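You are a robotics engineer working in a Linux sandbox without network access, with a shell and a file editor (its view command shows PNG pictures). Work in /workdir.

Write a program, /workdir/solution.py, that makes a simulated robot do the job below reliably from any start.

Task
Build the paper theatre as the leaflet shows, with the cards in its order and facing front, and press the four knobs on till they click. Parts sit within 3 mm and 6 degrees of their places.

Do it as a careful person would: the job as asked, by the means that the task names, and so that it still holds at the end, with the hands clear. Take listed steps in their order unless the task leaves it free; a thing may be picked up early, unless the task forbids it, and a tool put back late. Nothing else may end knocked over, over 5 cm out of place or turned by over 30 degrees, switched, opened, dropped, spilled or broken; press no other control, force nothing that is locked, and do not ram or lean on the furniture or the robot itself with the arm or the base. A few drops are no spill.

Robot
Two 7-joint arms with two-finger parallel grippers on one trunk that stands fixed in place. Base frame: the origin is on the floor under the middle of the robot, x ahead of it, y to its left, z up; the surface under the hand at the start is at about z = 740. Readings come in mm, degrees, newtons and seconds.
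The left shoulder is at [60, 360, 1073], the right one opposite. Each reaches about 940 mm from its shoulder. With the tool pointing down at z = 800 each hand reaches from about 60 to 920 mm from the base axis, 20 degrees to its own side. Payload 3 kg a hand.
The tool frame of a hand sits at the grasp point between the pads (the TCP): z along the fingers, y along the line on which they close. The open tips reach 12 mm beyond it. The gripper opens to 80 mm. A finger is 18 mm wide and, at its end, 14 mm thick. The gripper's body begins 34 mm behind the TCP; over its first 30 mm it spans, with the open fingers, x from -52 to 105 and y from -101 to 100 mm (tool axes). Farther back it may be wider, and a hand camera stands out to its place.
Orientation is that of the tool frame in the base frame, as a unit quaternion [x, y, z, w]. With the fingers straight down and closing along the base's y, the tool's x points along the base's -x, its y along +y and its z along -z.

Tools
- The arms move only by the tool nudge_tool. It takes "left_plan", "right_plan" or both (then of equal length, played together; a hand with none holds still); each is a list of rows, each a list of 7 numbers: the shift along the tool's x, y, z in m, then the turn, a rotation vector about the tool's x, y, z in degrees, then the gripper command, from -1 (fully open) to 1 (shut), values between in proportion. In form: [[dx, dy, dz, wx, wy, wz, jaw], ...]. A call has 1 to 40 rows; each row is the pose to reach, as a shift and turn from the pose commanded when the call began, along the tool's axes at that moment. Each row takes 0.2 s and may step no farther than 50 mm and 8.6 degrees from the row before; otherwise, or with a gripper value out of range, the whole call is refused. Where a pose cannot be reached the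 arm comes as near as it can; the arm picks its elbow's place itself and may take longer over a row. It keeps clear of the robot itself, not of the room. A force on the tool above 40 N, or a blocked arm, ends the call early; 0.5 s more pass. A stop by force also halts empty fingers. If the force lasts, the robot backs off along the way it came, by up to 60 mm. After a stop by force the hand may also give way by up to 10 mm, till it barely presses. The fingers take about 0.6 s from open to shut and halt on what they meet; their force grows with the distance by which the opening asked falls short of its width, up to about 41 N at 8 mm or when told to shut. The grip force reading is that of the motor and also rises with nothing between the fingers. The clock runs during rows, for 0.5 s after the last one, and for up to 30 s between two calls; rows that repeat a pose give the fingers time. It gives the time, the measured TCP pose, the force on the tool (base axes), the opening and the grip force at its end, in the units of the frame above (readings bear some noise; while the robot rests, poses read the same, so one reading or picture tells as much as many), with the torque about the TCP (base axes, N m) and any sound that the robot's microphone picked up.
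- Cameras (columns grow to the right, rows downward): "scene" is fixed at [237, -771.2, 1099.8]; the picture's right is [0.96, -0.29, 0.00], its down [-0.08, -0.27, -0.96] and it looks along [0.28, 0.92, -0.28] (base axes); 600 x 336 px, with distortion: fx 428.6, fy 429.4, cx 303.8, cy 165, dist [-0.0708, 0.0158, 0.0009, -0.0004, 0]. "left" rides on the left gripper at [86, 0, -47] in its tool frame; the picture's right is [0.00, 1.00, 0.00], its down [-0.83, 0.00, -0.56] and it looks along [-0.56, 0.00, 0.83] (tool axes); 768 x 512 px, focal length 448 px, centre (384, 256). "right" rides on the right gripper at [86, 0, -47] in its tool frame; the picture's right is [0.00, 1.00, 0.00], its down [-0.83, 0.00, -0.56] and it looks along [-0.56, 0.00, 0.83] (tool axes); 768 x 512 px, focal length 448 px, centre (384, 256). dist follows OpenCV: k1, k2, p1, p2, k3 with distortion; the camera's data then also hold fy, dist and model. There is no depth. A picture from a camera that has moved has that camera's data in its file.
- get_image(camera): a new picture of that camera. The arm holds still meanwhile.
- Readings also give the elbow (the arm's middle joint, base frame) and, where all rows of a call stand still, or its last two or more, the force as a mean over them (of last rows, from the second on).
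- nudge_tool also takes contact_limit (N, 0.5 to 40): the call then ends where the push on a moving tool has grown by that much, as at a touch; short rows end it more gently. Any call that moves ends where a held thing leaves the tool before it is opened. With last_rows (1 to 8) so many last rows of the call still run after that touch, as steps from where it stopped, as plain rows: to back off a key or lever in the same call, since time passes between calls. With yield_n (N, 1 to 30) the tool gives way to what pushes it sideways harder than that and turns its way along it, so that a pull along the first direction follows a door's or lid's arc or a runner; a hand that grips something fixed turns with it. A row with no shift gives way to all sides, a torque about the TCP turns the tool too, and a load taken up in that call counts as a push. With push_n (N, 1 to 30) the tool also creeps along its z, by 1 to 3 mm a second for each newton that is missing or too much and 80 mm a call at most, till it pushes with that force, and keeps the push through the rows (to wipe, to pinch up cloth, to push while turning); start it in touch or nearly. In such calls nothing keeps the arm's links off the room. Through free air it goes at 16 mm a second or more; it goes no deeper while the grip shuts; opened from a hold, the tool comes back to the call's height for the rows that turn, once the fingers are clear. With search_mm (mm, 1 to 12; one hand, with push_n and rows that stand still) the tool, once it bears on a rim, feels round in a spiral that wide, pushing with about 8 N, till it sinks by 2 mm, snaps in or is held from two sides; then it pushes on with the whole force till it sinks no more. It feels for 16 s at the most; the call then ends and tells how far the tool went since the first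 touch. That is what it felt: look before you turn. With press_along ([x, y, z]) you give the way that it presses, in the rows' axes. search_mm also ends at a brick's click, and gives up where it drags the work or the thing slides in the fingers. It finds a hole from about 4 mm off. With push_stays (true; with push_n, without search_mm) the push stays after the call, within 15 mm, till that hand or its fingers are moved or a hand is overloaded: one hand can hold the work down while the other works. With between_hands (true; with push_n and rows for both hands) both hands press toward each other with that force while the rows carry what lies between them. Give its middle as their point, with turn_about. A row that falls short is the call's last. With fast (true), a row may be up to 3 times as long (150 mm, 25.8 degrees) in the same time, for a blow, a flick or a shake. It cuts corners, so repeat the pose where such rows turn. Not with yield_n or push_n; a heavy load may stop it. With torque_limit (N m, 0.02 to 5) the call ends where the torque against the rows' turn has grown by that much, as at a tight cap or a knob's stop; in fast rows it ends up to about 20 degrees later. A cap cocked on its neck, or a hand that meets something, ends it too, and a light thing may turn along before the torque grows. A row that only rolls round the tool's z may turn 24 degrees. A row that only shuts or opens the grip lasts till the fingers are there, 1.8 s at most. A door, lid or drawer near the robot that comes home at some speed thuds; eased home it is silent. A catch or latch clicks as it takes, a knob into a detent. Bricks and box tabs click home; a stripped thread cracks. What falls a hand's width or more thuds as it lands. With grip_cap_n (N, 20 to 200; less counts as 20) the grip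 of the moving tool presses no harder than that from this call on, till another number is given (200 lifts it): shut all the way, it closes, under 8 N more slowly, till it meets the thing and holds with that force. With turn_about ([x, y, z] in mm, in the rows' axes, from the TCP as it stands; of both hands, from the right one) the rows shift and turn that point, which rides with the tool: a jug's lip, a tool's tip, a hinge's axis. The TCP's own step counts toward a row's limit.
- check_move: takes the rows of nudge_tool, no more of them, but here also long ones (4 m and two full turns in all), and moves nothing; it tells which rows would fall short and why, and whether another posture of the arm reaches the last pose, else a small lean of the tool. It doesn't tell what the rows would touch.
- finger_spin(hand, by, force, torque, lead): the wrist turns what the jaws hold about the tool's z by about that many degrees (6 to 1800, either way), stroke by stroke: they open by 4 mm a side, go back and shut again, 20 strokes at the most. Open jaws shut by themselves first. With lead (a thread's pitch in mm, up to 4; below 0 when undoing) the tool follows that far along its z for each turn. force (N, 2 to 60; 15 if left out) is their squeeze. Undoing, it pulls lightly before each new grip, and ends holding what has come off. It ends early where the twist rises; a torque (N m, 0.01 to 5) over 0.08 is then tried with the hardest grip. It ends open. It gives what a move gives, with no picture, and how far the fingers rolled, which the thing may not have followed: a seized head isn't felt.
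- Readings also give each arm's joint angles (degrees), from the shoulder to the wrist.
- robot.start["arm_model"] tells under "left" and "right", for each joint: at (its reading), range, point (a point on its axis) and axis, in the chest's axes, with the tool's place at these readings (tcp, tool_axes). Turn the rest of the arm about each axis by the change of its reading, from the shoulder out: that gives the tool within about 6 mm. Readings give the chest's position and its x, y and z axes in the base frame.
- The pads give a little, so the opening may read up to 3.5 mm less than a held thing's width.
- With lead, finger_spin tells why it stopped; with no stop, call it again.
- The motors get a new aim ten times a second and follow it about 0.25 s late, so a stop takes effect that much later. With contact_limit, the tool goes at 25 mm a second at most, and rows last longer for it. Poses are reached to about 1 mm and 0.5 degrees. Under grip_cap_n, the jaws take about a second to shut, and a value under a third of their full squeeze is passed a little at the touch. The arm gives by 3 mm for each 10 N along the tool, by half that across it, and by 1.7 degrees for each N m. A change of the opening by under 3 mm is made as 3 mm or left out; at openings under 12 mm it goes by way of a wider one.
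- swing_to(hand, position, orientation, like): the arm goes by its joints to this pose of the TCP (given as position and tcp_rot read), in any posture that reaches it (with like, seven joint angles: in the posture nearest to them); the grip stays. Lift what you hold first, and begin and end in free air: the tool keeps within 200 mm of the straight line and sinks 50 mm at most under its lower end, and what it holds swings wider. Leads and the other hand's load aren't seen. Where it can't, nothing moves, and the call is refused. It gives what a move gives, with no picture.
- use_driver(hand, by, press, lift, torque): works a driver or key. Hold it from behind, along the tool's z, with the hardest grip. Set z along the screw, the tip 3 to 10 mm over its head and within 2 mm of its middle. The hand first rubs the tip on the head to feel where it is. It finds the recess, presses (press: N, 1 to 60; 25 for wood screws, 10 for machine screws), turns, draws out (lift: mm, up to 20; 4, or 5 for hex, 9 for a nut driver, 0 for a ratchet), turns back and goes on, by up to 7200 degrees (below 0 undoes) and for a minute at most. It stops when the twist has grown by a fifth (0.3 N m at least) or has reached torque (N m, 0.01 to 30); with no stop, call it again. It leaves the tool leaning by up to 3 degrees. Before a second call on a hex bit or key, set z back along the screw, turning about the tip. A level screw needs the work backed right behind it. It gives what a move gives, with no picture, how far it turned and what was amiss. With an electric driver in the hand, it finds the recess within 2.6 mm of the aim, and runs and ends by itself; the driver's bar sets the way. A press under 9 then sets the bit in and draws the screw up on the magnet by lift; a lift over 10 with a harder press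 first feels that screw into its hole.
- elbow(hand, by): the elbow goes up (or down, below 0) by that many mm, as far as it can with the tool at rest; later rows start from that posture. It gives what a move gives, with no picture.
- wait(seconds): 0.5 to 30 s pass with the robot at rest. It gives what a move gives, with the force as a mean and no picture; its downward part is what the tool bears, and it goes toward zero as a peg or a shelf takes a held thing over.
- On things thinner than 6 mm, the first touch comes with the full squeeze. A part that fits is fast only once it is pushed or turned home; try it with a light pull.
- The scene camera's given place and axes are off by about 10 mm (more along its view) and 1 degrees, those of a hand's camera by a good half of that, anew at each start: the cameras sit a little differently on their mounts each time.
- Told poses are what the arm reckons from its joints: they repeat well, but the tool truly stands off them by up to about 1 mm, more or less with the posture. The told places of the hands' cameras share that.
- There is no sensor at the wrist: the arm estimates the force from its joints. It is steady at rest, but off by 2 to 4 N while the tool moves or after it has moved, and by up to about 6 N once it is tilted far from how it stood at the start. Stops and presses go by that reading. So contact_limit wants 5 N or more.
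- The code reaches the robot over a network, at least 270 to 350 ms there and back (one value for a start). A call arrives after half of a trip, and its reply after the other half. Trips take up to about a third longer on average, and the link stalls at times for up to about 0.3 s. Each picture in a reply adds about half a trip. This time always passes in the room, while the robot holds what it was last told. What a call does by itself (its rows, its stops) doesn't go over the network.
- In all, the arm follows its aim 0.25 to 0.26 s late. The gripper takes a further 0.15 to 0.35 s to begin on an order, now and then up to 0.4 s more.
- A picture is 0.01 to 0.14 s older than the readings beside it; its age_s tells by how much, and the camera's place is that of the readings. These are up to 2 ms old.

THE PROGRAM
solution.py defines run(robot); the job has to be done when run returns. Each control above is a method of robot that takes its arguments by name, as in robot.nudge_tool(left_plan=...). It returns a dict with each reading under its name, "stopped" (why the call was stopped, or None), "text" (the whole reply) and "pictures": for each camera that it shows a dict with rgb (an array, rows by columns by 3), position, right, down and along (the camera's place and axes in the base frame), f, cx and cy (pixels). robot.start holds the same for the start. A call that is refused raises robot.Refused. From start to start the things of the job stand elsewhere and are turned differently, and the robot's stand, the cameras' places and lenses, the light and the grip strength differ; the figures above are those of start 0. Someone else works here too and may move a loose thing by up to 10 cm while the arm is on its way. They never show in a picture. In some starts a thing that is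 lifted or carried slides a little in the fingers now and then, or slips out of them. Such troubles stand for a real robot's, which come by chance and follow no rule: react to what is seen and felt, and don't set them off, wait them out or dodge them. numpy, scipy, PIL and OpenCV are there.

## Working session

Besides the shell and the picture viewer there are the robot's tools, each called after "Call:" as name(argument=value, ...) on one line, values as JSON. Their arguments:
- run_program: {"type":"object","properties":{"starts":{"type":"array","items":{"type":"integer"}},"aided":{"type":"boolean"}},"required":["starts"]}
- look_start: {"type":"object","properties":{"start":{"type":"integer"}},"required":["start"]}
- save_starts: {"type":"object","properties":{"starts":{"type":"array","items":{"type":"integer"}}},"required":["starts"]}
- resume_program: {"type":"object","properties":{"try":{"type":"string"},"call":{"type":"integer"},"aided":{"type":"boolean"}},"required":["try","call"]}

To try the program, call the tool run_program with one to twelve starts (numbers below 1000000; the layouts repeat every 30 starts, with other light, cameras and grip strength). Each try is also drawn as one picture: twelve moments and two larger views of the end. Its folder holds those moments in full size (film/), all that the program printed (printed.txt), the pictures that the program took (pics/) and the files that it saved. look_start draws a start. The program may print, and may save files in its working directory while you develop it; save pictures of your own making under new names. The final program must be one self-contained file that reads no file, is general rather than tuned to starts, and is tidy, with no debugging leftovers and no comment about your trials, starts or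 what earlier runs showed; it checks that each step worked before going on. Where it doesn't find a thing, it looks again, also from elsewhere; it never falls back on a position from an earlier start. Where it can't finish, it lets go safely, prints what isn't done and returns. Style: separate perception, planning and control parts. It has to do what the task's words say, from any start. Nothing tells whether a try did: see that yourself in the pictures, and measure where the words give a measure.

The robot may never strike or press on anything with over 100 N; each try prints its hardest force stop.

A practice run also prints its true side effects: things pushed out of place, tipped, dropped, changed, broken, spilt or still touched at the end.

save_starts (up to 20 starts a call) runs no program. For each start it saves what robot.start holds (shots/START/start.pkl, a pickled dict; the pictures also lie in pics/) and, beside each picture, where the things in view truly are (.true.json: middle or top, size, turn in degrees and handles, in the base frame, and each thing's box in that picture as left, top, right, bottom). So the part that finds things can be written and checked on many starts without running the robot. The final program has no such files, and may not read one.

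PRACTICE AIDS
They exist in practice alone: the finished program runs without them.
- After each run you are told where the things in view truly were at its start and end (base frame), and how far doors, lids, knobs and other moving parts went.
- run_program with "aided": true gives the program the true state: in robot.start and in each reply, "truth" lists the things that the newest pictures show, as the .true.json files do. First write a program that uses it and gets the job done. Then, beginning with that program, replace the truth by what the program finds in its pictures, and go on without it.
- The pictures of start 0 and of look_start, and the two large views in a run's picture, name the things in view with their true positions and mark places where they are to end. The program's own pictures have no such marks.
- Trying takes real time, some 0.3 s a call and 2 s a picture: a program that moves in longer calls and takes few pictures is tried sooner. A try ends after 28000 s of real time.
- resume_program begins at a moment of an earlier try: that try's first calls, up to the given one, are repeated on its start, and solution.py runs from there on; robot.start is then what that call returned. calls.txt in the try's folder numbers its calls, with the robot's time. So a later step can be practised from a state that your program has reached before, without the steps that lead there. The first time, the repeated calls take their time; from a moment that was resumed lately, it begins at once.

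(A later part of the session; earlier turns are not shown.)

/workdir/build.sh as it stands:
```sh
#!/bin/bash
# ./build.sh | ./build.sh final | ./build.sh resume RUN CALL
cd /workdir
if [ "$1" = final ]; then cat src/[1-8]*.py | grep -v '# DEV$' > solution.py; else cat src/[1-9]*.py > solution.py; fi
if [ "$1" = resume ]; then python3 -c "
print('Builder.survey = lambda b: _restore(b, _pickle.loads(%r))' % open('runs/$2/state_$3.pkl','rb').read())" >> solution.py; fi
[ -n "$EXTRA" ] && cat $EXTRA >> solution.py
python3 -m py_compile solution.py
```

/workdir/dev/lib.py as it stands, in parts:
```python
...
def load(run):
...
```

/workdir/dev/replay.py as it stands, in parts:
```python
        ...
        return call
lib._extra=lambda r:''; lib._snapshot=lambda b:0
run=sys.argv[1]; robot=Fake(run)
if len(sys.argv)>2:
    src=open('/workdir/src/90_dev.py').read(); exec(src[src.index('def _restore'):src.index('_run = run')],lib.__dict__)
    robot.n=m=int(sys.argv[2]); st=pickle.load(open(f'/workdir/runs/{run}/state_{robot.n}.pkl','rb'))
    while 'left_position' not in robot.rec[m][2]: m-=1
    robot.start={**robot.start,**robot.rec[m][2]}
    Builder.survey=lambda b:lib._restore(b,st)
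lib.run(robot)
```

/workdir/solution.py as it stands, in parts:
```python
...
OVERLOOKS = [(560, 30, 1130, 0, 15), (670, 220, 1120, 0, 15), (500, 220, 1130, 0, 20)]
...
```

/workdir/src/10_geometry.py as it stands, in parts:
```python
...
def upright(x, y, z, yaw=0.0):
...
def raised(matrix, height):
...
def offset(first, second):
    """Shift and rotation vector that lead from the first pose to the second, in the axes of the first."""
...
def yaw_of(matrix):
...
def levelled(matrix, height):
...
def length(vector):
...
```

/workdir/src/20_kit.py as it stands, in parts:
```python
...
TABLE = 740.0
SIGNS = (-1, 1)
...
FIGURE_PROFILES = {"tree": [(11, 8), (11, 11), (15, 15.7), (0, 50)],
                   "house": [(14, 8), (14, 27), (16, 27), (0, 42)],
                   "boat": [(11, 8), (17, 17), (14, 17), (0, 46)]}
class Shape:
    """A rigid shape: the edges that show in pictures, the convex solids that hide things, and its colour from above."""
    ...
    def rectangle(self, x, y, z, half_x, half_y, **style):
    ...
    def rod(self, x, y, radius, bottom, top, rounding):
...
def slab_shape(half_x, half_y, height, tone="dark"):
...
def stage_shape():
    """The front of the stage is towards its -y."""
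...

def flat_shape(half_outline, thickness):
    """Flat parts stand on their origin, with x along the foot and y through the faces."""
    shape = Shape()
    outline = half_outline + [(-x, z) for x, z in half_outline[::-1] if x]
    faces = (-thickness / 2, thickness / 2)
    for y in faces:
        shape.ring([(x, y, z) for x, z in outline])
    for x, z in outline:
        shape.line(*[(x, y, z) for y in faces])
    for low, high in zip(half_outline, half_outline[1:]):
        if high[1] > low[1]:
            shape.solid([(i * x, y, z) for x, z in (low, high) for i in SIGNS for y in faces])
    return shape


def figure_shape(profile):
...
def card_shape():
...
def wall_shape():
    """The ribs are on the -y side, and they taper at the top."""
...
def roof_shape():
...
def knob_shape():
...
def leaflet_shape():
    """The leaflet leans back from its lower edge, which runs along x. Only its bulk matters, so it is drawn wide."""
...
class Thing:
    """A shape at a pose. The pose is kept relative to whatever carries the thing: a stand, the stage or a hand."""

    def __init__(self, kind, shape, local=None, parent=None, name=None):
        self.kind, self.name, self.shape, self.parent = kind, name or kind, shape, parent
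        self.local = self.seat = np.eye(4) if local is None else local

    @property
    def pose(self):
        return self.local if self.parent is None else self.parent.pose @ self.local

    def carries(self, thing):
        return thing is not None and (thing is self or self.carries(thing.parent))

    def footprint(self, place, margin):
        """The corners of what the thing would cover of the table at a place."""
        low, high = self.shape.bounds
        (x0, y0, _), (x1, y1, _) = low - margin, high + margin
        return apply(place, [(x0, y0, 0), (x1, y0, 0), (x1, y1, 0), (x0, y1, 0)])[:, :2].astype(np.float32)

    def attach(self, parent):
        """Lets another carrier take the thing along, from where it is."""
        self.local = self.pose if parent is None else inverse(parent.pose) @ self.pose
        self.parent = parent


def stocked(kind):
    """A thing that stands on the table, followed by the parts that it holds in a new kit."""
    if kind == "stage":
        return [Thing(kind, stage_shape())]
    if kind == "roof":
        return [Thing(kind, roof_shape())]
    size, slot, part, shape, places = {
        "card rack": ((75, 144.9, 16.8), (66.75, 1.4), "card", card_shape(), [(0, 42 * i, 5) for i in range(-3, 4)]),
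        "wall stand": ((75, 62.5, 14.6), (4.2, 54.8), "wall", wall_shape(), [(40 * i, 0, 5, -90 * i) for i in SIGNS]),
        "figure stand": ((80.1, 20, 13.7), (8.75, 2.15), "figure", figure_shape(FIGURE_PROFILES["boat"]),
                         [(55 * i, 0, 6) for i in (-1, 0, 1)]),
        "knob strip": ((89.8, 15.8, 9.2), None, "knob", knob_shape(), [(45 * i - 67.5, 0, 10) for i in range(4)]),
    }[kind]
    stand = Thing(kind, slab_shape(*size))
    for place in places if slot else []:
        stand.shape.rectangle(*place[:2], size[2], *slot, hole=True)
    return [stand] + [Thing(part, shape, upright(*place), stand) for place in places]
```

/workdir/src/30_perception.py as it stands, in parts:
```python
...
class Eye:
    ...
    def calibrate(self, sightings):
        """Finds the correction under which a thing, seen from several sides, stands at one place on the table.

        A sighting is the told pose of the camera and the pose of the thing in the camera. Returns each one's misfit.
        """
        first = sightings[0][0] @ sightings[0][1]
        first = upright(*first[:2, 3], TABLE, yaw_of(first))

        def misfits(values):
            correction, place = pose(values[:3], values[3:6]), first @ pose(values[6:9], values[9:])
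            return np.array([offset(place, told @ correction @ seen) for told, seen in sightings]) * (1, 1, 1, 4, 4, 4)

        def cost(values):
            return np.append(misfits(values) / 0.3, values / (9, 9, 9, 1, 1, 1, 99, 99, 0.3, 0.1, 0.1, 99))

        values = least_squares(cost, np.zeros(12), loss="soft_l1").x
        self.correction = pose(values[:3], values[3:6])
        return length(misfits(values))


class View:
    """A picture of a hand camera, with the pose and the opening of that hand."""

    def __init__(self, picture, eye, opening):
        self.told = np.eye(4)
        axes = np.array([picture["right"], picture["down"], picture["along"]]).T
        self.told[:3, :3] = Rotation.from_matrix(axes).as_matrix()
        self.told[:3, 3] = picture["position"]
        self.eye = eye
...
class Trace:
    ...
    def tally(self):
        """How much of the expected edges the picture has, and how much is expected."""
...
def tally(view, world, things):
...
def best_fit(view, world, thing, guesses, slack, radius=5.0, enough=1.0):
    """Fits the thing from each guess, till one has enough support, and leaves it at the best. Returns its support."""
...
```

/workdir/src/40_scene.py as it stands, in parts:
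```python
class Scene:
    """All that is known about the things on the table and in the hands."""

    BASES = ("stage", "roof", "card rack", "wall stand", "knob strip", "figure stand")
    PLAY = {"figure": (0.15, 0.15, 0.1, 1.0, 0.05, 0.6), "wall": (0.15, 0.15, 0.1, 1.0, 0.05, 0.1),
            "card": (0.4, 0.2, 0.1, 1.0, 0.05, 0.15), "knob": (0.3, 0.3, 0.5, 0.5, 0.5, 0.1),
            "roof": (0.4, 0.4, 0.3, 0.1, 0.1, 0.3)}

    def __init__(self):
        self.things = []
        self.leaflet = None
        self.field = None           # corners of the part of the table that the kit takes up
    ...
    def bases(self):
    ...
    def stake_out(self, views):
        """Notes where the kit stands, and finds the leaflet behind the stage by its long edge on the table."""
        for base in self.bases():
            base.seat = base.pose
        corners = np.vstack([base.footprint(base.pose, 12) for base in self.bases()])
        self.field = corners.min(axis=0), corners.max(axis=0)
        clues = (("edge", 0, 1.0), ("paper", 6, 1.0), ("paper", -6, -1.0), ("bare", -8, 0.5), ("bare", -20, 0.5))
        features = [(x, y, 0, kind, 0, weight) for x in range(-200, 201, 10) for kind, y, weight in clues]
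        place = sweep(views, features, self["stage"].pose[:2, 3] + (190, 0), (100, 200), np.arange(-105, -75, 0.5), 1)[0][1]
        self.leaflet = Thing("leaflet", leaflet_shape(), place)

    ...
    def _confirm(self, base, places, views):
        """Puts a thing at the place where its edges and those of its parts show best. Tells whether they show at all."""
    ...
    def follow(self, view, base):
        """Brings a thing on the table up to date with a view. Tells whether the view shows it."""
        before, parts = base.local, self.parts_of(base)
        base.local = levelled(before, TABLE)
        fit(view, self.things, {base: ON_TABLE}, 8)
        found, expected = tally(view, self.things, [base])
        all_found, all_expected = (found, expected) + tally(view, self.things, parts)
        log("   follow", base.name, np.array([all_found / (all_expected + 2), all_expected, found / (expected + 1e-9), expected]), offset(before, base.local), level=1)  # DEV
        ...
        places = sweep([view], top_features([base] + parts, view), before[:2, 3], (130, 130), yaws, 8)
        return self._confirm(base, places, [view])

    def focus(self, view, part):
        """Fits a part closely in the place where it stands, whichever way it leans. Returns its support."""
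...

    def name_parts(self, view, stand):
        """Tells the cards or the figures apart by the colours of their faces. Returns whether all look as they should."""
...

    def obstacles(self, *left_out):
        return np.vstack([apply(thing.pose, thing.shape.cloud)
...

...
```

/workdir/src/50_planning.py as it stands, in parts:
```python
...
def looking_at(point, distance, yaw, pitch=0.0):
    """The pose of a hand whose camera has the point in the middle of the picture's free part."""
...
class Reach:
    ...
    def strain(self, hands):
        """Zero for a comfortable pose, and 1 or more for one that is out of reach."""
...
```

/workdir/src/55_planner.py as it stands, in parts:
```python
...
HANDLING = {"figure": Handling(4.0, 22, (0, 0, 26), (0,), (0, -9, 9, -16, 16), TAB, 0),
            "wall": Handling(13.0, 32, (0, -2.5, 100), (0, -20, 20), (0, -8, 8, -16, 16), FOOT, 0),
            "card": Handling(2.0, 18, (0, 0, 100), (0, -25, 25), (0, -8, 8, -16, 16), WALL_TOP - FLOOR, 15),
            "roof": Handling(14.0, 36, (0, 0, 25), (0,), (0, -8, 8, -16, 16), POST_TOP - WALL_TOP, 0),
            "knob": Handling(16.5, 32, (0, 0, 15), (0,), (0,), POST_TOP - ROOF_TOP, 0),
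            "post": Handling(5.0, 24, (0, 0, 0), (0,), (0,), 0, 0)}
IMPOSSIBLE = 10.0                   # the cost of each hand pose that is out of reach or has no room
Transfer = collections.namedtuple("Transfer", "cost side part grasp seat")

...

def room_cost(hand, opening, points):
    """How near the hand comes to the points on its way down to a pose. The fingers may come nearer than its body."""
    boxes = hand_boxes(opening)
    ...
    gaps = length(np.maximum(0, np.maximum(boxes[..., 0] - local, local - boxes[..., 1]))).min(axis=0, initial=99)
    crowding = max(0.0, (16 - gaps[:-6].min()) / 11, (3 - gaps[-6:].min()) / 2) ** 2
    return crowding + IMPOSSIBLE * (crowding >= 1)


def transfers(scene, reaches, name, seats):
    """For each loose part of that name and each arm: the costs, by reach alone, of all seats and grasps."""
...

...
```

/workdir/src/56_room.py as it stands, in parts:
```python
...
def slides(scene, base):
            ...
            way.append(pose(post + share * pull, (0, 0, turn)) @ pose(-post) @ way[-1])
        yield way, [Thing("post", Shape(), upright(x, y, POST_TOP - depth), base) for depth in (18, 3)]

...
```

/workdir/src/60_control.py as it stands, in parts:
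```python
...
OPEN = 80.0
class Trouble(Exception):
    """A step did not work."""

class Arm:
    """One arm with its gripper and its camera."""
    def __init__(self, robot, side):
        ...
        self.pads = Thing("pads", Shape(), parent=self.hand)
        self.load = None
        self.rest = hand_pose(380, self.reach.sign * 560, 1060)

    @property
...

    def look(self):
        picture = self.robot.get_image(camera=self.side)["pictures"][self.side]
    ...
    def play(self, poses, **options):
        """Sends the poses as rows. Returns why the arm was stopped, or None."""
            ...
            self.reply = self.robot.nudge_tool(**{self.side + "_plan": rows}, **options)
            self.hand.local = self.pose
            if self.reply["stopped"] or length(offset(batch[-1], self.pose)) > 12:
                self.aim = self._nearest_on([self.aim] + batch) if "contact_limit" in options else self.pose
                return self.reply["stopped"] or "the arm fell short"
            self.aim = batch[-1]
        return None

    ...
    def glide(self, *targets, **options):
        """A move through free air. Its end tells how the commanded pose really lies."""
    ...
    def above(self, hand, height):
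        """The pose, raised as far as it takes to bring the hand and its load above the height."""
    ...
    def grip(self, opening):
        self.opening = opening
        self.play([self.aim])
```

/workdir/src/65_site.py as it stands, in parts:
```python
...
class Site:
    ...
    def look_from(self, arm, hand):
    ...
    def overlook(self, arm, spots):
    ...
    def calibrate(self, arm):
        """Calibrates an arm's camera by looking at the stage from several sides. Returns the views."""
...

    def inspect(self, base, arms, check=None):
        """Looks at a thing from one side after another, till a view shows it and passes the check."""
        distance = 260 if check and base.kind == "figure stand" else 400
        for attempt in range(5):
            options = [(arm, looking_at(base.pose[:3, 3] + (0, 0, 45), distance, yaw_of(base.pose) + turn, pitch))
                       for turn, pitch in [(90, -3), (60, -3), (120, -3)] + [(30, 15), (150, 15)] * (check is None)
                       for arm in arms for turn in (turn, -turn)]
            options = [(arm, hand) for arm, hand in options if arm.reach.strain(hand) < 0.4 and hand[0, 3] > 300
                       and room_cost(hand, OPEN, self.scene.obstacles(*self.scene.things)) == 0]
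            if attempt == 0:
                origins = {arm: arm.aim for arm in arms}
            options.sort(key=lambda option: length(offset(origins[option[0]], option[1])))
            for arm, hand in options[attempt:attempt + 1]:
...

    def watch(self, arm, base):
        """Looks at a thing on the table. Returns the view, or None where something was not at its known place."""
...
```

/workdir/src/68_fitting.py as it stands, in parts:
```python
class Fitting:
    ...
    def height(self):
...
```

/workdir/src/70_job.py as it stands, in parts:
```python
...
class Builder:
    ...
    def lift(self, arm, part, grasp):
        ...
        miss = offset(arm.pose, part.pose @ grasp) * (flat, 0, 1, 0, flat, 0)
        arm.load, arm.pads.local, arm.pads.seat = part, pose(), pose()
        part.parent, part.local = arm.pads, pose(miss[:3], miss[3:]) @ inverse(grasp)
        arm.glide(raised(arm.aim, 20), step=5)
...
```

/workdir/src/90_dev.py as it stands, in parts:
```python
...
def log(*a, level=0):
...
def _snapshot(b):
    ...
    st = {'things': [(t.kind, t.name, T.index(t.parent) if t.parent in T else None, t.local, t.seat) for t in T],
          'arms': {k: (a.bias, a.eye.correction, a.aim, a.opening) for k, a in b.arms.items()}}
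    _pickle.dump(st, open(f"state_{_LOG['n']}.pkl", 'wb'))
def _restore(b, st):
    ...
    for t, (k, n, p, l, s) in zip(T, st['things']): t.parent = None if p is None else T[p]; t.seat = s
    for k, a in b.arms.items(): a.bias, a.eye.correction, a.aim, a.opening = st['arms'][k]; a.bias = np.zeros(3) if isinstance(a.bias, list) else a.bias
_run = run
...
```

```bash
cd /workdir; grep -h calibrated runs/0{09,1}*/log.txt | cut -c1-150 | tail -32; grep -h "follow" runs/012*/log.txt runs/013*/log.txt | awk '{print $3,$4,$5,$6,$7,$8,$9}' | tr -d '[]' | sort | awk 'NR%4==0' | cut -c1-50 | column -c 200; grep -h "in hand" runs/012*/log.txt runs/013*/log.txt | awk '{printf "%s ", $4}'
```

```text
[15] calibrated left [-3.11 -5.6  -9.52  0.31 -0.11  0.01] [0.39 0.31 0.3  0.35 0.41 0.31 0.49]
[30] calibrated right [ 2.68  2.13  1.75 -0.37 -0.03  0.4 ] [0.49 0.4  0.23 0.32 0.24 0.38 0.35]
[15] calibrated left [-1.41 -3.27  2.81  0.22  0.23 -0.36] [0.36 0.32 0.45 0.56 0.32 0.11 0.28]
[30] calibrated right [ 4.02 -0.82 -1.89  0.23  0.6  -0.07] [0.2  0.29 0.49 0.48 0.45 0.2  0.2 ]
[15] calibrated left [-3.04 -5.49 -9.76  0.32 -0.12  0.04] [0.39 0.33 0.38 0.28 0.32 0.34 0.21]
[30] calibrated right [ 2.53  2.17  1.6  -0.35 -0.    0.4 ] [0.32 0.55 0.24 0.36 0.15 0.57 0.32]
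[15] calibrated left [ 2.69  0.75 14.79 -0.01  0.02 -0.45] [0.32 0.8  0.44 0.44 0.49 0.67 0.23]
[30] calibrated right [ 0.84 -0.04  5.44  0.27 -0.61 -0.21] [0.72 0.37 0.77 0.33 0.2  0.36]
[15] calibrated left [-0.82  6.33  2.66 -0.18  0.29 -0.37] [0.25 0.54 0.6  0.79 1.41 0.45 0.26]
[30] calibrated right [ 0.25  4.18 -9.15  0.38 -0.59  0.43] [0.61 0.41 0.26 0.35 0.31 0.37 0.42]
[15] calibrated left [-1.33 -3.28  2.74  0.22  0.22 -0.36] [0.26 0.54 0.47 0.46 0.24 0.14 0.32]
[30] calibrated right [ 4.01 -0.77 -1.95  0.23  0.62 -0.1 ] [0.31 0.43 0.45 0.37 0.3  0.36 0.21]
[15] calibrated left [ 2.9   0.58 14.76 -0.03 -0.01 -0.46] [0.37 0.88 0.8  0.48 0.6  1.17 0.29]
[30] calibrated right [ 0.7   0.06  5.54  0.27 -0.57 -0.25] [0.45 0.51 0.88 0.41 0.25 0.3 ]
[15] calibrated left [-1.37 -3.21  2.74  0.23  0.23 -0.37] [0.21 0.34 0.68 0.5  0.26 0.08 0.33]
[30] calibrated right [ 4.09 -0.72 -2.02  0.23  0.6  -0.1 ] [0.13 0.43 0.53 0.33 0.33 0.37 0.28]
[15] calibrated left [ 7.09 -3.13 -3.16 -0.02  0.05  0.32] [0.38 0.36 0.7  0.27 0.41]
[30] calibrated right [-6.18  1.01  5.   -0.17 -0.23 -0.2 ] [0.26 0.47 0.21 0.41 0.13 0.19 0.2 ]
[11] calibrated left [-1.36 -7.38 -1.65  0.09  0.23 -0.66] [0.31 0.32 0.48 0.39]
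[24] calibrated right [-3.47  2.78 -4.02 -0.28  0.05 -0.63] [0.72 0.55 0.14 0.26 0.79]
0.87 0.93 0.87 0.88 0.93 0.92 0.92 0.9 0.87 0.88 0.73 0.74 0.77 0.79 0.77 0.81 0.78 0.75 0.73 0.82 0.78 0.84 0.8 0.8 0.8 0.47 0.49 0.87 0.9 0.85 0.78 0.78 0.79 0.83 0.87 0.86 0.75 0.73 0.81 0.84 0.71 0.67 0.67 0.7 0.73 0.65 0.75 0.74 0.7 0.73 0.72 0.65 0.75 0.75 0.95 0.96 0.84 0.84 0.84 0.85 0.89 0.89 0.89 0.89 0.88 0.88 grep: runs/009*/log.txt: No such file or directory
bash: column: command not found
```

```bash
cd /workdir; python3 - <<'E'
def sub(f,a,b):
    s=open(f).read(); assert s.count(a)==1,(f,a,s.count(a)); open(f,'w').write(s.replace(a,b))
f='src/30_perception.py'
s=open(f).read()
i=s.index('        A sighting is the told pose'); j=s.index('class View:')
s=s[:i]+'''        A sighting is the told pose of the camera and the pose of the thing in the camera.
        Returns the thing's latest place, or None where too few of the sightings agree.
        """
        def misfits(values):
            correction, place = pose(values[:3], values[3:6]), anchor @ pose(values[6:9], values[9:])
            return np.array([offset(place, told @ correction @ seen) for told, seen in kept]) * (1, 1, 1, 4, 4, 4)

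        def cost(values):
            return np.append(misfits(values) / 0.3, values / (9, 9, 9, 1, 1, 1, 99, 99, 0.3, 0.1, 0.1, 99))

        kept = list(sightings)
        while len(kept) >= (4 if len(kept) == len(sightings) else 6):
            anchor = levelled(kept[-1][0] @ kept[-1][1], TABLE)
            values = least_squares(cost, np.zeros(12), loss="soft_l1").x
            log("calibrating", values[:6], length(misfits(values)))  # DEV
            if length(misfits(values)).max() < 2:
                self.correction = pose(values[:3], values[3:6])
                return levelled(sightings[-1][0] @ self.correction @ sightings[-1][1], TABLE)
            kept.pop(length(misfits(values)).argmax())
        return None


'''+s[j:]
open(f,'w').write(s)

f='src/40_scene.py'
sub(f,'''        return self._confirm(base, places, [view])

''','''        return self._confirm(base, [(0, levelled(before, TABLE))] + places, [view])

    def strays(self, view, but):
        """The things on the table that the view should show well, but does not show at their places."""
        tallies = {base: tally(view, self.things, [base]) for base in self.bases() if base is not but}
        log("   others", {b.name: (t[0] / (t[1] + 1e-9) * np.array([1, 0]) + (0, t[1])).round(2).tolist() for b, t in tallies.items() if t[1] > 25 and t[0] < 0.6 * t[1]}, level=2)  # DEV
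        return [base for base, (found, expected) in tallies.items() if found < 0.5 * expected - 15]

''')
sub(f,'''    def name_parts(self''','''    def find_in_hand(self, view, pads):
        """Fits a held part closely. It may lean between the fingers, or have slid. Tells whether the view shows it."""
        def settle():
            guesses = [pads.seat @ pose(turn=(lean, 0, 0)) for lean in (0, -0.7, 0.7, -1.4, 1.4)]
            return best_fit(view, self.things, pads, guesses, (0.7, 0.6, 0.7, 0.5, 0.3, 0.5), 6, enough=0.9)

        share = settle()
        log("   in hand", round(share, 2), offset(pose(), pads.local))  # DEV
        if share < 0.62:
            before = pads.seat, pads.local
            guesses = [pads.seat @ pose((0, 0, z), (0, turn, 0)) for z in range(0, 22, 4) for turn in (0, -4, 4, -9, 9, -15, 15)]
            best_fit(view, self.things, pads, guesses, (5, 0.6, 5, 0.5, 5, 0.5), 14, enough=0.75)
            pads.seat = pads.local
            after = settle()
            log("   SLID?", round(after, 2), offset(pose(), pads.local))  # DEV
            if after > share + 0.08:
                return after > 0.5
            pads.seat, pads.local = before
        return share > 0.45

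    def name_parts(self''')

f='src/55_planner.py'
sub(f,'''def room_cost(hand, opening, points):
    """How near the hand comes to the points on its way down to a pose. The fingers may come nearer than its body."""''','''def crowding(hand, opening, points):
    """How near the hand comes to the points on its way down to a pose: from 1 on it is too near."""''')
sub(f,'''    crowding = max(0.0, (16 - gaps[:-6].min()) / 11, (3 - gaps[-6:].min()) / 2) ** 2
    return crowding + IMPOSSIBLE * (crowding >= 1)
''','''    body_gap, finger_gap = gaps[:-6].min(), gaps[-6:].min()
    return max(0.0, (16 - body_gap) / 11, (3 - finger_gap) / 2) ** 2


def room_cost(hand, opening, points):
    cost = crowding(hand, opening, points)
    return cost + IMPOSSIBLE * (cost >= 1)
''')
sub('src/56_room.py','Thing("post", Shape(), upright','Thing("post", post_tip_shape(depth), upright')
sub('src/20_kit.py','''def flat_shape(''','''def post_tip_shape(height):
    shape = Shape()
    shape.rod(0, 0, 2.45, 0, height, 1.5)
    return shape


def flat_shape(''')

f='src/60_control.py'
sub(f,'''class Arm:''','''class Dropped(Trouble):
    """A part has left the fingers."""


class Arm:''')
sub(f,'''        self.load = None
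''','''        self.load = None
        self.clicks = 0
''')
sub(f,'''    def look(self):''','''    @property
    def holding(self):
        return self.load is not None and self.width > max(0.7, HANDLING[self.load.kind].width - 3)

    def look(self):''')
sub(f,'''            self.hand.local = self.pose
            if self.reply''','''            self.hand.local = self.pose
            self.clicks += any(sound in str(self.reply.get("heard")) for sound in ("snap", "click"))
            log("   !!", self.reply["stopped"], self.reply.get("heard"), self.width, level=3 * (not self.reply.get("heard") and (not self.reply["stopped"] or "contact_limit" in options)))  # DEV
            if self.load is not None and not self.holding:
                raise Dropped(f"the {self.load.name} slipped out of the fingers")
            if self.reply''')
sub(f,'''        self.opening = opening
        self.play([self.aim])
''','''        self.opening = opening
        self.play([self.aim])

    def withdraw(self, opening, height):
        """Opens the fingers and takes them straight up, to above the height."""
        self.grip(opening)
        self.glide(self.above(raised(self.aim, 70), height), step=20)

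''')
f='src/90_dev.py'
sub(f,"for k, a in b.arms.items()}}","for k, a in b.site.arms.items()}, 'field': b.scene.field, 'leaflet': b.scene.leaflet.local}")
sub(f,"    for k, a in b.arms.items(): a.bias,","    b.scene.field, b.scene.leaflet = st['field'], Thing('leaflet', leaflet_shape(), st['leaflet'])\n    for k, a in b.site.arms.items(): a.bias,")
sub(f,"_run = run\n","""def _aftermath(b):
    for a in b.site.arms.values():
        if length(offset(a.aim, a.rest)) > 20:
            if not a.holding and a.load is not None: b.scene.things.remove(a.load); a.load = None; a.opening = OPEN
            a.look(); b.site.overlook(a, OVERLOOKS[:1])
_run = run
""")
sub('build.sh',"print('Builder.survey = lambda b: _restore(b, _pickle.loads(%r))'","print('Site.survey = lambda s: _restore(type(\\\"B\\\", (), dict(site=s, scene=s.scene)), _pickle.loads(%r))'")
sub('dev/replay.py',"Builder.survey=lambda b:lib._restore(b,st)","Site.survey=lambda s:lib._restore(type('B',(),dict(site=s,scene=s.scene)),st)")
sub('dev/replay.py',"lib._snapshot=lambda b:0","lib._snapshot=lib._aftermath=lambda b:0")
E
cat > dev/sub.py <<'E'
def sub(f,a,b):
    import glob
    f=glob.glob(f'/workdir/src/{f}*.py')[0] if len(f)<4 else f
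    s=open(f).read(); assert s.count(a)==1,(f,a,s.count(a)); open(f,'w').write(s.replace(a,b))
def cut(f,a,b,new):
    import glob
    f=glob.glob(f'/workdir/src/{f}*.py')[0] if len(f)<4 else f
    s=open(f).read(); assert s.count(a)==1,(f,a,s.count(a)); i=s.index(a); j=s.index(b,i+1) if b else len(s); open(f,'w').write(s[:i]+new+s[j:])
E
./build.sh; ls runs | tail; cd dev; time timeout 250 python3 replay.py 012_start9 2>&1 | cut -c1-170 | head -50
```

```text
010_start9
011_start12
011_start14
011_start16
011_start9
012_start14
012_start9
013_start9
014_start13
014_start2
[15] calibrating [-1.45 -3.29  2.99  0.24  0.23 -0.38] [0.17 0.52 0.82 0.66 0.3  0.11 0.34]
[30] calibrating [ 4.13 -0.76 -1.86  0.23  0.6  -0.11] [0.24 0.52 0.46 0.33 0.34 0.24 0.2 ]
Not done: the right arm did not get there: the arm fell short
Traceback (most recent call last):
  File "/workdir/dev/replay.py", line 26, in <module>
    lib.run(robot)
    ~~~~~~~^^^^^^^
  File "/workdir/src/70_job.py", line 130, in run
    builder.site.park()
    ~~~~~~~~~~~~~~~~~^^
  File "/workdir/src/65_site.py", line 17, in park
    arm.travel(arm.rest, self.scene.headroom())
    ~~~~~~~~~~^^^^^^^^^^^^^^^^^^^^^^^^^^^^^^^^^
  File "/workdir/src/60_control.py", line 121, in travel
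    self.glide(*stops, target, **pace)
    ~~~~~~~~~~^^^^^^^^^^^^^^^^^^^^^^^^
  File "/workdir/src/60_control.py", line 102, in glide
    raise Trouble(f"the {self.side} arm did not get there: {stop}")
lib.Trouble: the right arm did not get there: the arm fell short
real	0m14.850s
user	0m14.522s
sys	0m0.419s
```

```bash
cd /workdir/dev; python3 - <<'E'
from sub import *
cut('65','    def inspect(self','    def watch(','''    def inspect(self, base, arms, check=None):
        """Looks at a thing from one side after another, till a view shows it and passes the check."""
        distance = 260 if check and base.kind == "figure stand" else 400
        for sides in (FACING, FACING if check else ASKANCE):
            options = [(arm, hand) for arm in arms for hand in viewpoints(self.scene, arm.reach, base, distance, sides)]
            for arm, hand in sorted(options, key=lambda option: length(offset(option[0].aim, option[1])))[:3]:
                view = self.look_from(arm, hand)
                if self.scene.follow(view, base) and (check is None or check(view, base)):
                    return
        raise Trouble(f"cannot make out the {base.name}")

''')
sub('55','''def transfers(scene''','''def viewpoints(scene, reach, base, distance, sides):
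    """The hand poses from which an arm's camera can look at a thing from the given sides (its yaw and the pitch)."""
    hands = [looking_at(base.pose[:3, 3] + (0, 0, 45), distance, yaw_of(base.pose) + sign * yaw, pitch)
             for yaw, pitch in sides for sign in SIGNS]
    leaflet = scene.obstacles(*scene.things)
    return [hand for hand in hands if reach.strain(hand) < 0.4 and hand[0, 3] > 300 and not crowding(hand, 80, leaflet)]


def transfers(scene''')
sub('55','''Transfer = collections''','''FACING = ((90, -3), (60, -3), (120, -3))
ASKANCE = ((10, 15), (50, 15), (130, 15), (170, 15))
Transfer = collections''')
E
cd ..; ./build.sh; cd dev; python3 - <<'E'
from lib import *
rec=load('012_start9')
for i in range(29,37): print(i,rec[i][0],rec[i][2].get('right_position'),rec[i][2].get('right_tcp_rot'))
E
sed -i 's/^        self.leaflet = Thing("leaflet", leaflet_shape(), place)/&\n        log("KIT", {b.name[:5]: (*b.pose[:2, 3].round(1).tolist(), round(yaw_of(b.pose), 1)) for b in self.bases() + [self.leaflet]})  # DEV/' ../src/40_scene.py
timeout 250 python3 replay.py 012_start9 2>&1 | cut -c1-270 | head -5
```

```text
29 nudge_tool [625.0, 9.6, 1019.5] [0.958, -0.256, 0.127, 0.033]
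30 get_image None None
31 nudge_tool [507.7, 178.4, 1083.6] [-0.267, 0.963, 0.005, 0.025]
32 get_image None None
33 nudge_tool [427.6, 77.2, 965.1] [0.221, 0.975, -0.003, 0.028]
34 get_image None None
35 nudge_tool [473.0, 4.4, 913.6] [0.738, -0.66, -0.108, -0.086]
36 get_image None None
[15] calibrating [-1.45 -3.29  2.99  0.24  0.23 -0.38] [0.17 0.52 0.82 0.66 0.3  0.11 0.34]
[30] calibrating [ 4.13 -0.76 -1.86  0.23  0.6  -0.11] [0.24 0.52 0.46 0.33 0.34 0.24 0.2 ]
Not done: the right arm did not get there: the arm fell short
Traceback (most recent call last):
  File "/workdir/dev/replay.py", line 26, in <module>
```

```bash
cd /workdir/dev; LV=2 timeout 250 python3 replay.py 012_start9 2>&1 | cut -c1-270 | head -40; cat t14.py
```

```text
[15] calibrating [-1.45 -3.29  2.99  0.24  0.23 -0.38] [0.17 0.52 0.82 0.66 0.3  0.11 0.34]
[30] calibrating [ 4.13 -0.76 -1.86  0.23  0.6  -0.11] [0.24 0.52 0.46 0.33 0.34 0.24 0.2 ]
[30]    try roof [ 556. -262.] -96 1.77 [138.43 155.27]
[30]       parts 0.8801924674509882
[30]    try roof [ 556. -262.] -96 1.77 [139.25 158.62]
[30]       parts 0.8669226207437942
[30]    try card rack [608. 240.] -90 1.4 [60.86 92.38]
[30]    try card rack [608. 240.] -90 1.4 [ 70.43 105.95]
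[30]    try card rack [648. 242.] -87 1.24 [ 60.07 105.82]
[30]    try card rack [648. 242.] -87 1.24 [34.09 95.5 ]
[30]    try card rack [566. 238.] -90 1.23 [ 54.32 107.84]
[30]    try card rack [566. 238.] -90 1.23 [ 57.88 109.92]
[30]    try card rack [610. 250.] -93 1.17 [38.9 98.8]
[30]    try card rack [610. 250.] -93 1.17 [37.74 99.27]
[30]    try card rack [608. 226.] -93 1.15 [ 55.75 104.09]
[30]    try card rack [608. 226.] -93 1.15 [ 54.76 101.63]
[30]    try card rack [612. 230.] -84 1.14 [24.28 92.37]
[30]    try card rack [612. 230.] -84 1.14 [18.94 97.74]
[30]    try card rack [612. 242.] -81 1.1 [21.08 91.55]
[30]    try card rack [612. 242.] -81 1.1 [25.26 98.11]
[30]    try card rack [610. 254.] -81 1.07 [19.26 92.06]
[30]    try card rack [610. 254.] -81 1.07 [29.01 93.84]
[30]    try wall stand [ 708. -290.] -93 1.34 [29.68 38.76]
[30]       parts 0.8288739054036688
[30]    try wall stand [ 708. -290.] -93 1.34 [22.14 36.34]
[30]    try knob strip [ 748. -508.] -90 1.56 [13.4  20.97]
[30]    try knob strip [ 748. -508.] -90 1.56 [ 8.35 12.05]
[30]    try knob strip [ 440. -230.] -87 1.53 [31.4  32.44]
[30]       parts 0.9192059659581364
[30]    try knob strip [ 440. -230.] -87 1.53 [15.18 23.2 ]
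[30]    try figure stand [468.  58.] -84 1.59 [34.09 42.73]
[30]       parts 0.8338750695018771
[30]    try figure stand [468.  58.] -84 1.59 [33.39 42.39]
[30]       parts 0.840573525207746
Not done: the right arm did not get there: the arm fell short
Traceback (most recent call last):
  File "/workdir/dev/replay.py", line 26, in <module>
    lib.run(robot)
    ~~~~~~~^^^^^^^
  File "/workdir/src/70_job.py", line 130, in run
from lib import *
for s in (map(int,sys.argv[1:]) if sys.argv[1:] else [2,3,4,13,17,21,23,36,48,50]):
    V=views_of(f'009_start{s}')[:-1]; tr=truth(s); sc=Scene(); t0=time.time(); ns=[]
    for side in('left','right'):
        vs=[v for v in V if v.side==side]; vs=vs[2::-1]+vs[3:]
        sg=[(v.told,c) for v in vs for c in [sc.sight_stage(v)] if c is not None]
        m=vs[0].eye.calibrate(sg); ns.append((len(sg),float(round(m.max(),2))))
    t1=time.time()
    sc.follow(vs[-1],sc['stage'])
    for k in sc.missing(): sc.discover(k,V)
    print(s,ns,sc.missing(),round(t1-t0,1),round(time.time()-t1,1),[float(round(length(offset(tr[t.kind],t.pose)),1)) for t in sc.things if t.parent is None])
```

```bash
cd /workdir/dev; python3 - <<'E'
from sub import *
cut('20','def stocked(kind):',None,'''# The stands: half length, half width and height; half the size of a slot; the parts in a new kit, and their places.
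Stand = collections.namedtuple("Stand", "size slot part shape places")
STANDS = {"card rack": Stand((75, 144.9, 16.8), (66.75, 1.4), "card", card_shape(),
                             [(0, 42 * i, 5) for i in range(-3, 4)]),
          "wall stand": Stand((75, 62.5, 14.6), (4.2, 54.8), "wall", wall_shape(),
                              [(40 * i, 0, 5, -90 * i) for i in SIGNS]),
          "knob strip": Stand((89.8, 15.8, 9.2), None, "knob", knob_shape(),
                              [(45 * i - 67.5, 0, 10) for i in range(4)]),
          "figure stand": Stand((80.1, 20, 13.7), (8.75, 2.15), "figure", figure_shape(FIGURE_PROFILES["boat"]),
                                [(55 * i, 0, 6) for i in (-1, 0, 1)])}


def stocked(kind):
    """A thing that stands on the table, followed by the parts that it holds in a new kit."""
    if kind not in STANDS:
        return [Thing(kind, stage_shape() if kind == "stage" else roof_shape())]
    size, _, part, shape, places = STANDS[kind]
    stand = Thing(kind, slab_shape(*size))
    return [stand] + [Thing(part, shape, upright(*place), stand) for place in places]


''')
sub('40','''("stage", "roof", "card rack", "wall stand", "knob strip", "figure stand")''','''("stage", "roof", *STANDS)''')
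sub('40','''    def obstacles(self''','''    def vacate(self, part):
        """A part leaves its stand, whose empty slot shows from now on."""
        stand = STANDS.get(part.parent and part.parent.kind)
        if stand and stand.slot:
            part.parent.shape.rectangle(*part.seat[:2, 3], stand.size[2], *stand.slot, hole=True)

    def obstacles(self''')
sub('70','''        arm.load, arm.pads.local, arm.pads.seat = part, pose(), pose()
''','''        self.scene.vacate(part)
        arm.load, arm.pads.local, arm.pads.seat = part, pose(), pose()
''')
sub('t14.py',"m=vs[0].eye.calibrate(sg); ns.append((len(sg),float(round(m.max(),2))))","m=vs[0].eye.calibrate(sg); ns.append((len(sg),m is not None))")
E
(LV=-1 python3 t14.py 2 3 4 13 17 & LV=-1 python3 t14.py 21 23 36 48 50; wait);  timeout 250 python3 replay.py 012_start9 2>&1 | cut -c1-270 | head -30
```

```text
2 [(4, True), (5, True)] [] 2.1 10.1 [1.7, 2.4, 1.7, 2.2, 1.1, 1.8]
3 [(6, True), (7, True)] [] 5.0 10.9 [1.3, 1.3, 2.0, 1.5, 2.1, 1.5]
4 [(5, True), (7, True)] [] 2.0 11.7 [0.9, 2.1, 2.5, 1.0, 2.7, 1.6]
13 [(5, True), (7, True)] [] 2.7 12.4 [1.1, 1.2, 1.0, 1.3, 1.4, 0.9]
17 [(4, True), (5, True)] [] 3.9 10.2 [1.2, 2.0, 0.7, 0.9, 1.2, 1.1]
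21 [(6, True), (6, True)] [] 2.2 12.0 [1.6, 1.6, 2.0, 1.7, 2.7, 2.0]
23 [(7, True), (5, True)] [] 2.1 11.2 [2.1, 2.5, 0.7, 2.7, 0.8, 0.6]
36 [(6, True), (6, True)] [] 4.6 13.0 [1.2, 1.4, 1.6, 1.1, 1.1, 0.9]
48 [(7, True), (6, True)] [] 2.5 13.0 [1.3, 179.6, 2.6, 0.4, 0.6, 2.1]
50 [(5, True), (7, True)] [] 2.0 11.9 [2.4, 3.3, 2.9, 1.6, 2.7, 2.8]
[15] calibrating [-1.45 -3.29  2.99  0.24  0.23 -0.38] [0.17 0.52 0.82 0.66 0.3  0.11 0.34]
[30] calibrating [ 4.13 -0.76 -1.86  0.23  0.6  -0.11] [0.24 0.52 0.46 0.33 0.34 0.24 0.2 ]
[30] KIT {'stage': (615.8, 6.1, -88.7), 'roof': (556.7, -262.1, -94.5), 'card ': (606.4, 240.0, -88.6), 'wall ': (706.5, -290.4, -94.0), 'knob ': (438.6, -229.7, -86.3), 'figur': (467.4, 58.7, -85.2), 'leafl': (841.8, 86.1, -80.5)}
[34] PICK house left 0.24 [  0.   0. -26.   0.   0.   0.]
[35] TROUBLE the right arm did not get there: the arm fell short
[35] PICK house left 0.24 [  0.   0. -26.   0.   0.   0.]
[35] TROUBLE the right arm did not get there: the arm fell short
[35] PICK house left 0.24 [  0.   0. -26.   0.   0.   0.]
[35] TROUBLE the right arm did not get there: the arm fell short
[35] PICK house left 0.24 [  0.   0. -26.   0.   0.   0.]
[35] TROUBLE the right arm did not get there: the arm fell short
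Not done: the right arm did not get there: the arm fell short
Traceback (most recent call last):
  File "/workdir/dev/replay.py", line 26, in <module>
    lib.run(robot)
    ~~~~~~~^^^^^^^
  File "/workdir/src/70_job.py", line 131, in run
    builder.site.park()
    ~~~~~~~~~~~~~~~~~^^
  File "/workdir/src/65_site.py", line 17, in park
    arm.travel(arm.rest, self.scene.headroom())
    ~~~~~~~~~~^^^^^^^^^^^^^^^^^^^^^^^^^^^^^^^^^
  File "/workdir/src/60_control.py", line 121, in travel
    self.glide(*stops, target, **pace)
    ~~~~~~~~~~^^^^^^^^^^^^^^^^^^^^^^^^
  File "/workdir/src/60_control.py", line 102, in glide
    raise Trouble(f"the {self.side} arm did not get there: {stop}")
lib.Trouble: the right arm did not get there: the arm fell short
```

```bash
cd /workdir; ./build.sh
```

```text
(no output)
```

Call:
run_program(starts=[101,107,120,122], aided=true)

```text
start 101: the program ran to its end; ended at 706 s after 354 calls; force stops 0; side effects: none; picture: runs/015_start101/film.png
truly, at the start (base frame, mm): theatre stage middle [625.0, -96.0, 809.0], turned 62.0 degrees; side wall middle [740.0, -273.0, 801.0], turned -87.0 degrees; side wall middle [744.0, -342.0, 801.0], turned 93.0 degrees; sky card middle [732.0, 114.0, 795.0], turned -98.0 degrees; cloud card middle [528.0, 141.0, 795.0], turned -98.0 degrees; mountain card middle [650.0, 125.0, 795.0], turned -98.0 degrees; hill card middle [486.0, 147.0, 795.0], turned -98.0 degrees; lake card middle [610.0, 130.0, 795.0], turned -98.0 degrees; meadow card middle [690.0, 120.0, 795.0], turned -98.0 degrees; curtain card middle [569.0, 136.0, 795.0], turned -98.0 degrees; theatre roof middle [580.0, -376.0, 760.0], turned -100.0 degrees; tree figure middle [458.0, -127.0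, 771.0], turned -95.0 degrees; house figure middle [467.0, -18.0, 767.0], turned -95.0 degrees; boat figure middle [463.0, -72.0, 769.0], turned -95.0 degrees; roof knob middle [460.0, -294.0, 759.0], turned -89.0 degrees; roof knob middle [460.0, -339.0, 759.0], turned -89.0 degrees
truly, at the end (base frame, mm): theatre stage middle [680.0, -93.0, 809.0], turned 38.0 degrees; side wall middle [616.0, -122.0, 804.0], turned 37.0 degrees; side wall middle [724.0, -39.0, 804.0], turned -143.0 degrees; sky card middle [642.0, -45.0, 808.0], turned 38.0 degrees; cloud card middle [652.0, -56.0, 808.0], turned 38.0 degrees; mountain card middle [661.0, -69.0, 808.0], turned 38.0 degrees; hill card middle [670.0, -81.0, 808.0], turned 38.0 degrees; lake card middle [680.0, -92.0, 808.0], turned 38.0 degrees; meadow card middle [688.0, -105.0, 808.0], turned 38.0 degrees; curtain card middle [697.0, -116.0, 808.0], turned 38.0 degrees; theatre roof middle [670.0, -80.0, 880.0], turned -142.0 degrees; tree figure middle [676.0, -174.0, 775.0], turned -143.0 degrees; house figure middle [718.0, -142.0, 771.0], turned -143.0 degrees; boat figure middle [759.0, -111.0, 773.0], turned 37.0 degrees; roof knob middle [583.0, -95.0, 877.0], turned -113.0 degrees; roof knob middle [757.0, -66.0, 877.0], turned -112.0 degrees
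The theatre is built.
real 865 cpu 32

start 107: the program ran to its end; ended at 756 s after 354 calls; force stops 0; side effects: none; picture: runs/015_start107/film.png
truly, at the start (base frame, mm): theatre stage middle [793.0, -6.0, 809.0], turned 14.0 degrees; side wall middle [823.0, -189.0, 801.0], turned -97.0 degrees; side wall middle [814.0, -258.0, 801.0], turned 83.0 degrees; sky card middle [828.0, 247.0, 795.0], turned -85.0 degrees; cloud card middle [623.0, 229.0, 795.0], turned -85.0 degrees; mountain card middle [746.0, 240.0, 795.0], turned -85.0 degrees; hill card middle [581.0, 226.0, 795.0], turned -85.0 degrees; lake card middle [706.0, 236.0, 795.0], turned -85.0 degrees; meadow card middle [787.0, 243.0, 795.0], turned -85.0 degrees; curtain card middle [665.0, 233.0, 795.0], turned -85.0 degrees; theatre roof middle [664.0, -217.0, 760.0], turned -94.0 degrees; tree figure middle [548.0, -49.0, 771.0], turned -86.0 degrees; house figure middle [539.0, 61.0, 767.0], turned -86.0 degrees; boat figure middle [544.0, 6.0, 769.0], turned -86.0 degrees; roof knob middle [556.0, -192.0, 759.0], turned -92.0 degrees; roof knob middle [554.0, -237.0, 759.0], turned -92.0 degrees
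truly, at the end (base frame, mm): theatre stage middle [694.0, -71.0, 809.0], turned 23.0 degrees; side wall middle [625.0, -82.0, 804.0], turned 23.0 degrees; side wall middle [750.0, -30.0, 804.0], turned -157.0 degrees; sky card middle [670.0, -14.0, 808.0], turned 23.0 degrees; cloud card middle [675.0, -28.0, 808.0], turned 22.0 degrees; mountain card middle [682.0, -42.0, 808.0], turned 22.0 degrees; hill card middle [687.0, -56.0, 808.0], turned 22.0 degrees; lake card middle [693.0, -70.0, 808.0], turned 23.0 degrees; meadow card middle [699.0, -84.0, 808.0], turned 23.0 degrees; curtain card middle [704.0, -98.0, 808.0], turned 23.0 degrees; theatre roof middle [688.0, -56.0, 880.0], turned -157.0 degrees; tree figure middle [669.0, -148.0, 775.0], turned 23.0 degrees; house figure middle [717.0, -128.0, 771.0], turned 22.0 degrees; boat figure middle [766.0, -108.0, 773.0], turned -158.0 degrees; roof knob middle [632.0, -125.0, 877.0], turned -68.0 degrees; roof knob middle [600.0, -47.0, 877.0], turned -68.0 degrees
The theatre is built.
real 926 cpu 38

start 120: the program ran to its end; ended at 688 s after 319 calls; force stops 0; side effects: none; picture: runs/015_start120/film.png
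truly, at the start (base frame, mm): theatre stage middle [593.0, 35.0, 809.0], turned 140.0 degrees; side wall middle [638.0, -155.0, 801.0], turned -91.0 degrees; side wall middle [636.0, -225.0, 801.0], turned 89.0 degrees; sky card middle [699.0, 252.0, 795.0], turned -93.0 degrees; cloud card middle [493.0, 262.0, 795.0], turned -93.0 degrees; mountain card middle [617.0, 256.0, 795.0], turned -93.0 degrees; hill card middle [451.0, 264.0, 795.0], turned -93.0 degrees; lake card middle [576.0, 258.0, 795.0], turned -93.0 degrees; meadow card middle [657.0, 254.0, 795.0], turned -93.0 degrees; curtain card middle [535.0, 260.0, 795.0], turned -93.0 degrees; theatre roof middle [469.0, -206.0, 760.0], turned -75.0 degrees; tree figure middle [383.0, 8.0, 771.0], turned -104.0 degrees; house figure middle [411.0, 114.0, 767.0], turned -104.0 degrees; boat figure middle [397.0, 61.0, 769.0], turned -104.0 degrees; roof knob middle [348.0, -110.0, 759.0], turned -96.0 degrees; roof knob middle [343.0, -155.0, 759.0], turned -96.0 degrees
truly, at the end (base frame, mm): theatre stage middle [605.0, 17.0, 809.0], turned 140.0 degrees; side wall middle [647.0, -39.0, 804.0], turned 140.0 degrees; sky card middle [565.0, -30.0, 808.0], turned 140.0 degrees; cloud card middle [575.0, -19.0, 808.0], turned 140.0 degrees; mountain card middle [585.0, -7.0, 808.0], turned 140.0 degrees; hill card middle [595.0, 4.0, 808.0], turned 140.0 degrees; lake card middle [604.0, 16.0, 808.0], turned 140.0 degrees; meadow card middle [613.0, 28.0, 808.0], turned 140.0 degrees; curtain card middle [624.0, 39.0, 808.0], turned 140.0 degrees; theatre roof middle [594.0, 5.0, 880.0], turned -40.0 degrees; tree figure middle [684.0, 31.0, 775.0], turned 140.0 degrees; roof knob middle [627.0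, -78.0, 877.0], turned -101.0 degrees; roof knob middle [681.0, -13.0, 877.0], turned -70.0 degrees; purple brush pen middle [427.0, -563.0, 759.0], turned -90.0 degrees; red brush pen middle [427.0, -526.0, 759.0], turned -90.0 degrees; yellow brush pen middle [427.0, -599.0, 759.0], turned -90.0 degrees
The theatre is built.
real 797 cpu 37

start 122: the program ran to its end; ended at 844 s after 443 calls; force stops 0; side effects: none; picture: runs/015_start122/film.png
truly, at the start (base frame, mm): theatre stage middle [796.0, -21.0, 809.0], turned -85.0 degrees; side wall middle [837.0, -215.0, 801.0], turned -99.0 degrees; side wall middle [825.0, -284.0, 801.0], turned 81.0 degrees; sky card middle [872.0, 247.0, 795.0], turned -81.0 degrees; cloud card middle [668.0, 215.0, 795.0], turned -81.0 degrees; mountain card middle [791.0, 234.0, 795.0], turned -81.0 degrees; hill card middle [627.0, 208.0, 795.0], turned -81.0 degrees; lake card middle [751.0, 228.0, 795.0], turned -81.0 degrees; meadow card middle [831.0, 241.0, 795.0], turned -81.0 degrees; curtain card middle [710.0, 221.0, 795.0], turned -81.0 degrees; theatre roof middle [659.0, -233.0, 760.0], turned -89.0 degrees; tree figure middle [552.0, -30.0, 771.0], turned -109.0 degrees; house figure middle [588.0, 74.0, 767.0], turned -109.0 degrees; boat figure middle [570.0, 22.0, 769.0], turned -109.0 degrees; roof knob middle [560.0, -138.0, 759.0], turned -98.0 degrees; roof knob middle [553.0, -183.0, 759.0], turned -98.0 degrees
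truly, at the end (base frame, mm): theatre stage middle [697.0, -21.0, 809.0], turned -100.0 degrees; side wall middle [723.0, 41.0, 804.0], turned -100.0 degrees; side wall middle [701.0, -89.0, 804.0], turned 80.0 degrees; sky card middle [837.0, 244.0, 795.0], turned -81.0 degrees; cloud card middle [629.0, 213.0, 795.0], turned -81.0 degrees; mountain card middle [748.0, 231.0, 795.0], turned -81.0 degrees; hill card middle [588.0, 208.0, 795.0], turned -81.0 degrees; lake card middle [710.0, 225.0, 795.0], turned -81.0 degrees; meadow card middle [790.0, 237.0, 795.0], turned -81.0 degrees; curtain card middle [671.0, 219.0, 795.0], turned -81.0 degrees; theatre roof middle [659.0, -233.0, 760.0], turned -89.0 degrees; tree figure middle [644.0, 40.0, 775.0], turned -100.0 degrees; house figure middle [636.0, -11.0, 771.0], turned -100.0 degrees; boat figure middle [627.0, -62.0, 773.0], turned -99.0 degrees; roof knob middle [560.0, -138.0, 759.0], turned -98.0 degrees; roof knob middle [553.0, -183.0, 759.0], turned -98.0 degrees
The theatre is built.
real 944 cpu 66
```

```bash
cd /workdir; cat > dev/ev.sh <<'E'
#!/bin/bash
# ev.sh RUNGLOB : notable events of runs
for d in /workdir/runs/$1*; do echo "== $(basename $d) $(head -1 $d/printed.txt)"; grep -E "MOVED|SLID|TROUBLE|FAILED|!!|off by|dragged|DROP|WRONG" $d/log.txt | grep -v "snap" | sed 's/  */ /g' | cut -c1-${W:-150} | head -${N:-14}; done
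E
chmod +x dev/ev.sh; dev/ev.sh 015
```

```text
== 015_start101 The theatre is built.
[74] SLIDE stage post left 0.02 [ 28.81 -46.95 0.02 0.02 0. -26.94]
[81] dragged [ 0.2 0.5 -0.9] False
[84] off by [ 1.25 -1.32 0.07 -0.01 0.01 1.43]
[147] FAILED sky 
[150] SLID? 0.96 [-0.13 -0.1 -1.21 0. 7.35 -0.06]
[156] FAILED sky 
[159] SLID? 0.84 [-0.21 -0.04 1.52 0.13 13.53 -0.14]
[165] FAILED sky 
[168] SLID? 0.89 [-1.42 -0.12 -0.62 0.02 20.47 -0.07]
[174] FAILED sky 
== 015_start107 The theatre is built.
[41] SLIDE stage post left 0.04 [-74.62 65.95 -0.18 0.01 0. -2.99]
[49] dragged [0.6 0.4 0.1] False
[52] MOVED stage True [ 6.52 9.57 0.42 -0.01 0.01 6.07]
[52] off by [ 6.52 9.57 0.43 -0.02 0.03 6.07]
[67] SLIDE stage post left 0.54 [-44.26 -67.97 -0.03 -0.01 0.01 -18.37]
[74] dragged [0.8 0.2 0.4] False
[77] off by [ 1.62 -1.34 0.29 0.04 0.02 1.13]
[124] MOVED stage False [ 1.16 0.59 0.47 0. 0.06 -0.75]
[135] MOVED stage False [ 2.88 -1.02 1.04 0.11 0.15 0.17]
[136] FAILED wall 
[279] MOVED stage False [ 3.08 1.65 0.19 0.09 -0.19 -0.04]
[321] SLIDE stage roof left 0.06 [ 1.86 -42.96 -0. 0. -0. 26. ]
[329] dragged [-0.2 3.1 0.9] False
[332] off by [-0.09 -0.36 0.31 0.17 -0.05 -0.48]
== 015_start120 The theatre is built.
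[67] SLIDE stage post left 0.02 [-20.74 7.31 -0.01 -0. -0. 0.16]
[75] dragged [0.6 0.7 2.4] False
[78] off by [ 0.22 -0.33 0.33 -0.04 -0.07 0.05]
[118] SLID? 0.7 [-0.31 0.06 -0.01 0.21 0.42 0.02]
== 015_start122 The theatre is built.
[92] SLIDE stage wall right 0.53 [ -7.99 -99.68 0.14 0. -0. -14. ]
[99] dragged [3.8 0.1 2.8] False
[102] off by [-0.35 1.1 -0.22 0.01 0.02 0.03]
[111] SLID? 0.73 [ 1.43 -0.15 16.3 0.24 0.64 -0.15]
[119] SLIDE card rack hill left 0.0 [ -6.85 -42.45 0.06 0. 0. 0. ]
[127] dragged [ 1.2 -0.1 1. ] False
[130] off by [ 2.71 2.88 0.18 0. -0.02 -0.14]
[143] FAILED sky 
[150] FAILED sky 
[157] FAILED sky 
[164] FAILED sky 
[171] FAILED sky 
[178] FAILED sky 
[179] TROUBLE in transfer: the sky does not go in
```

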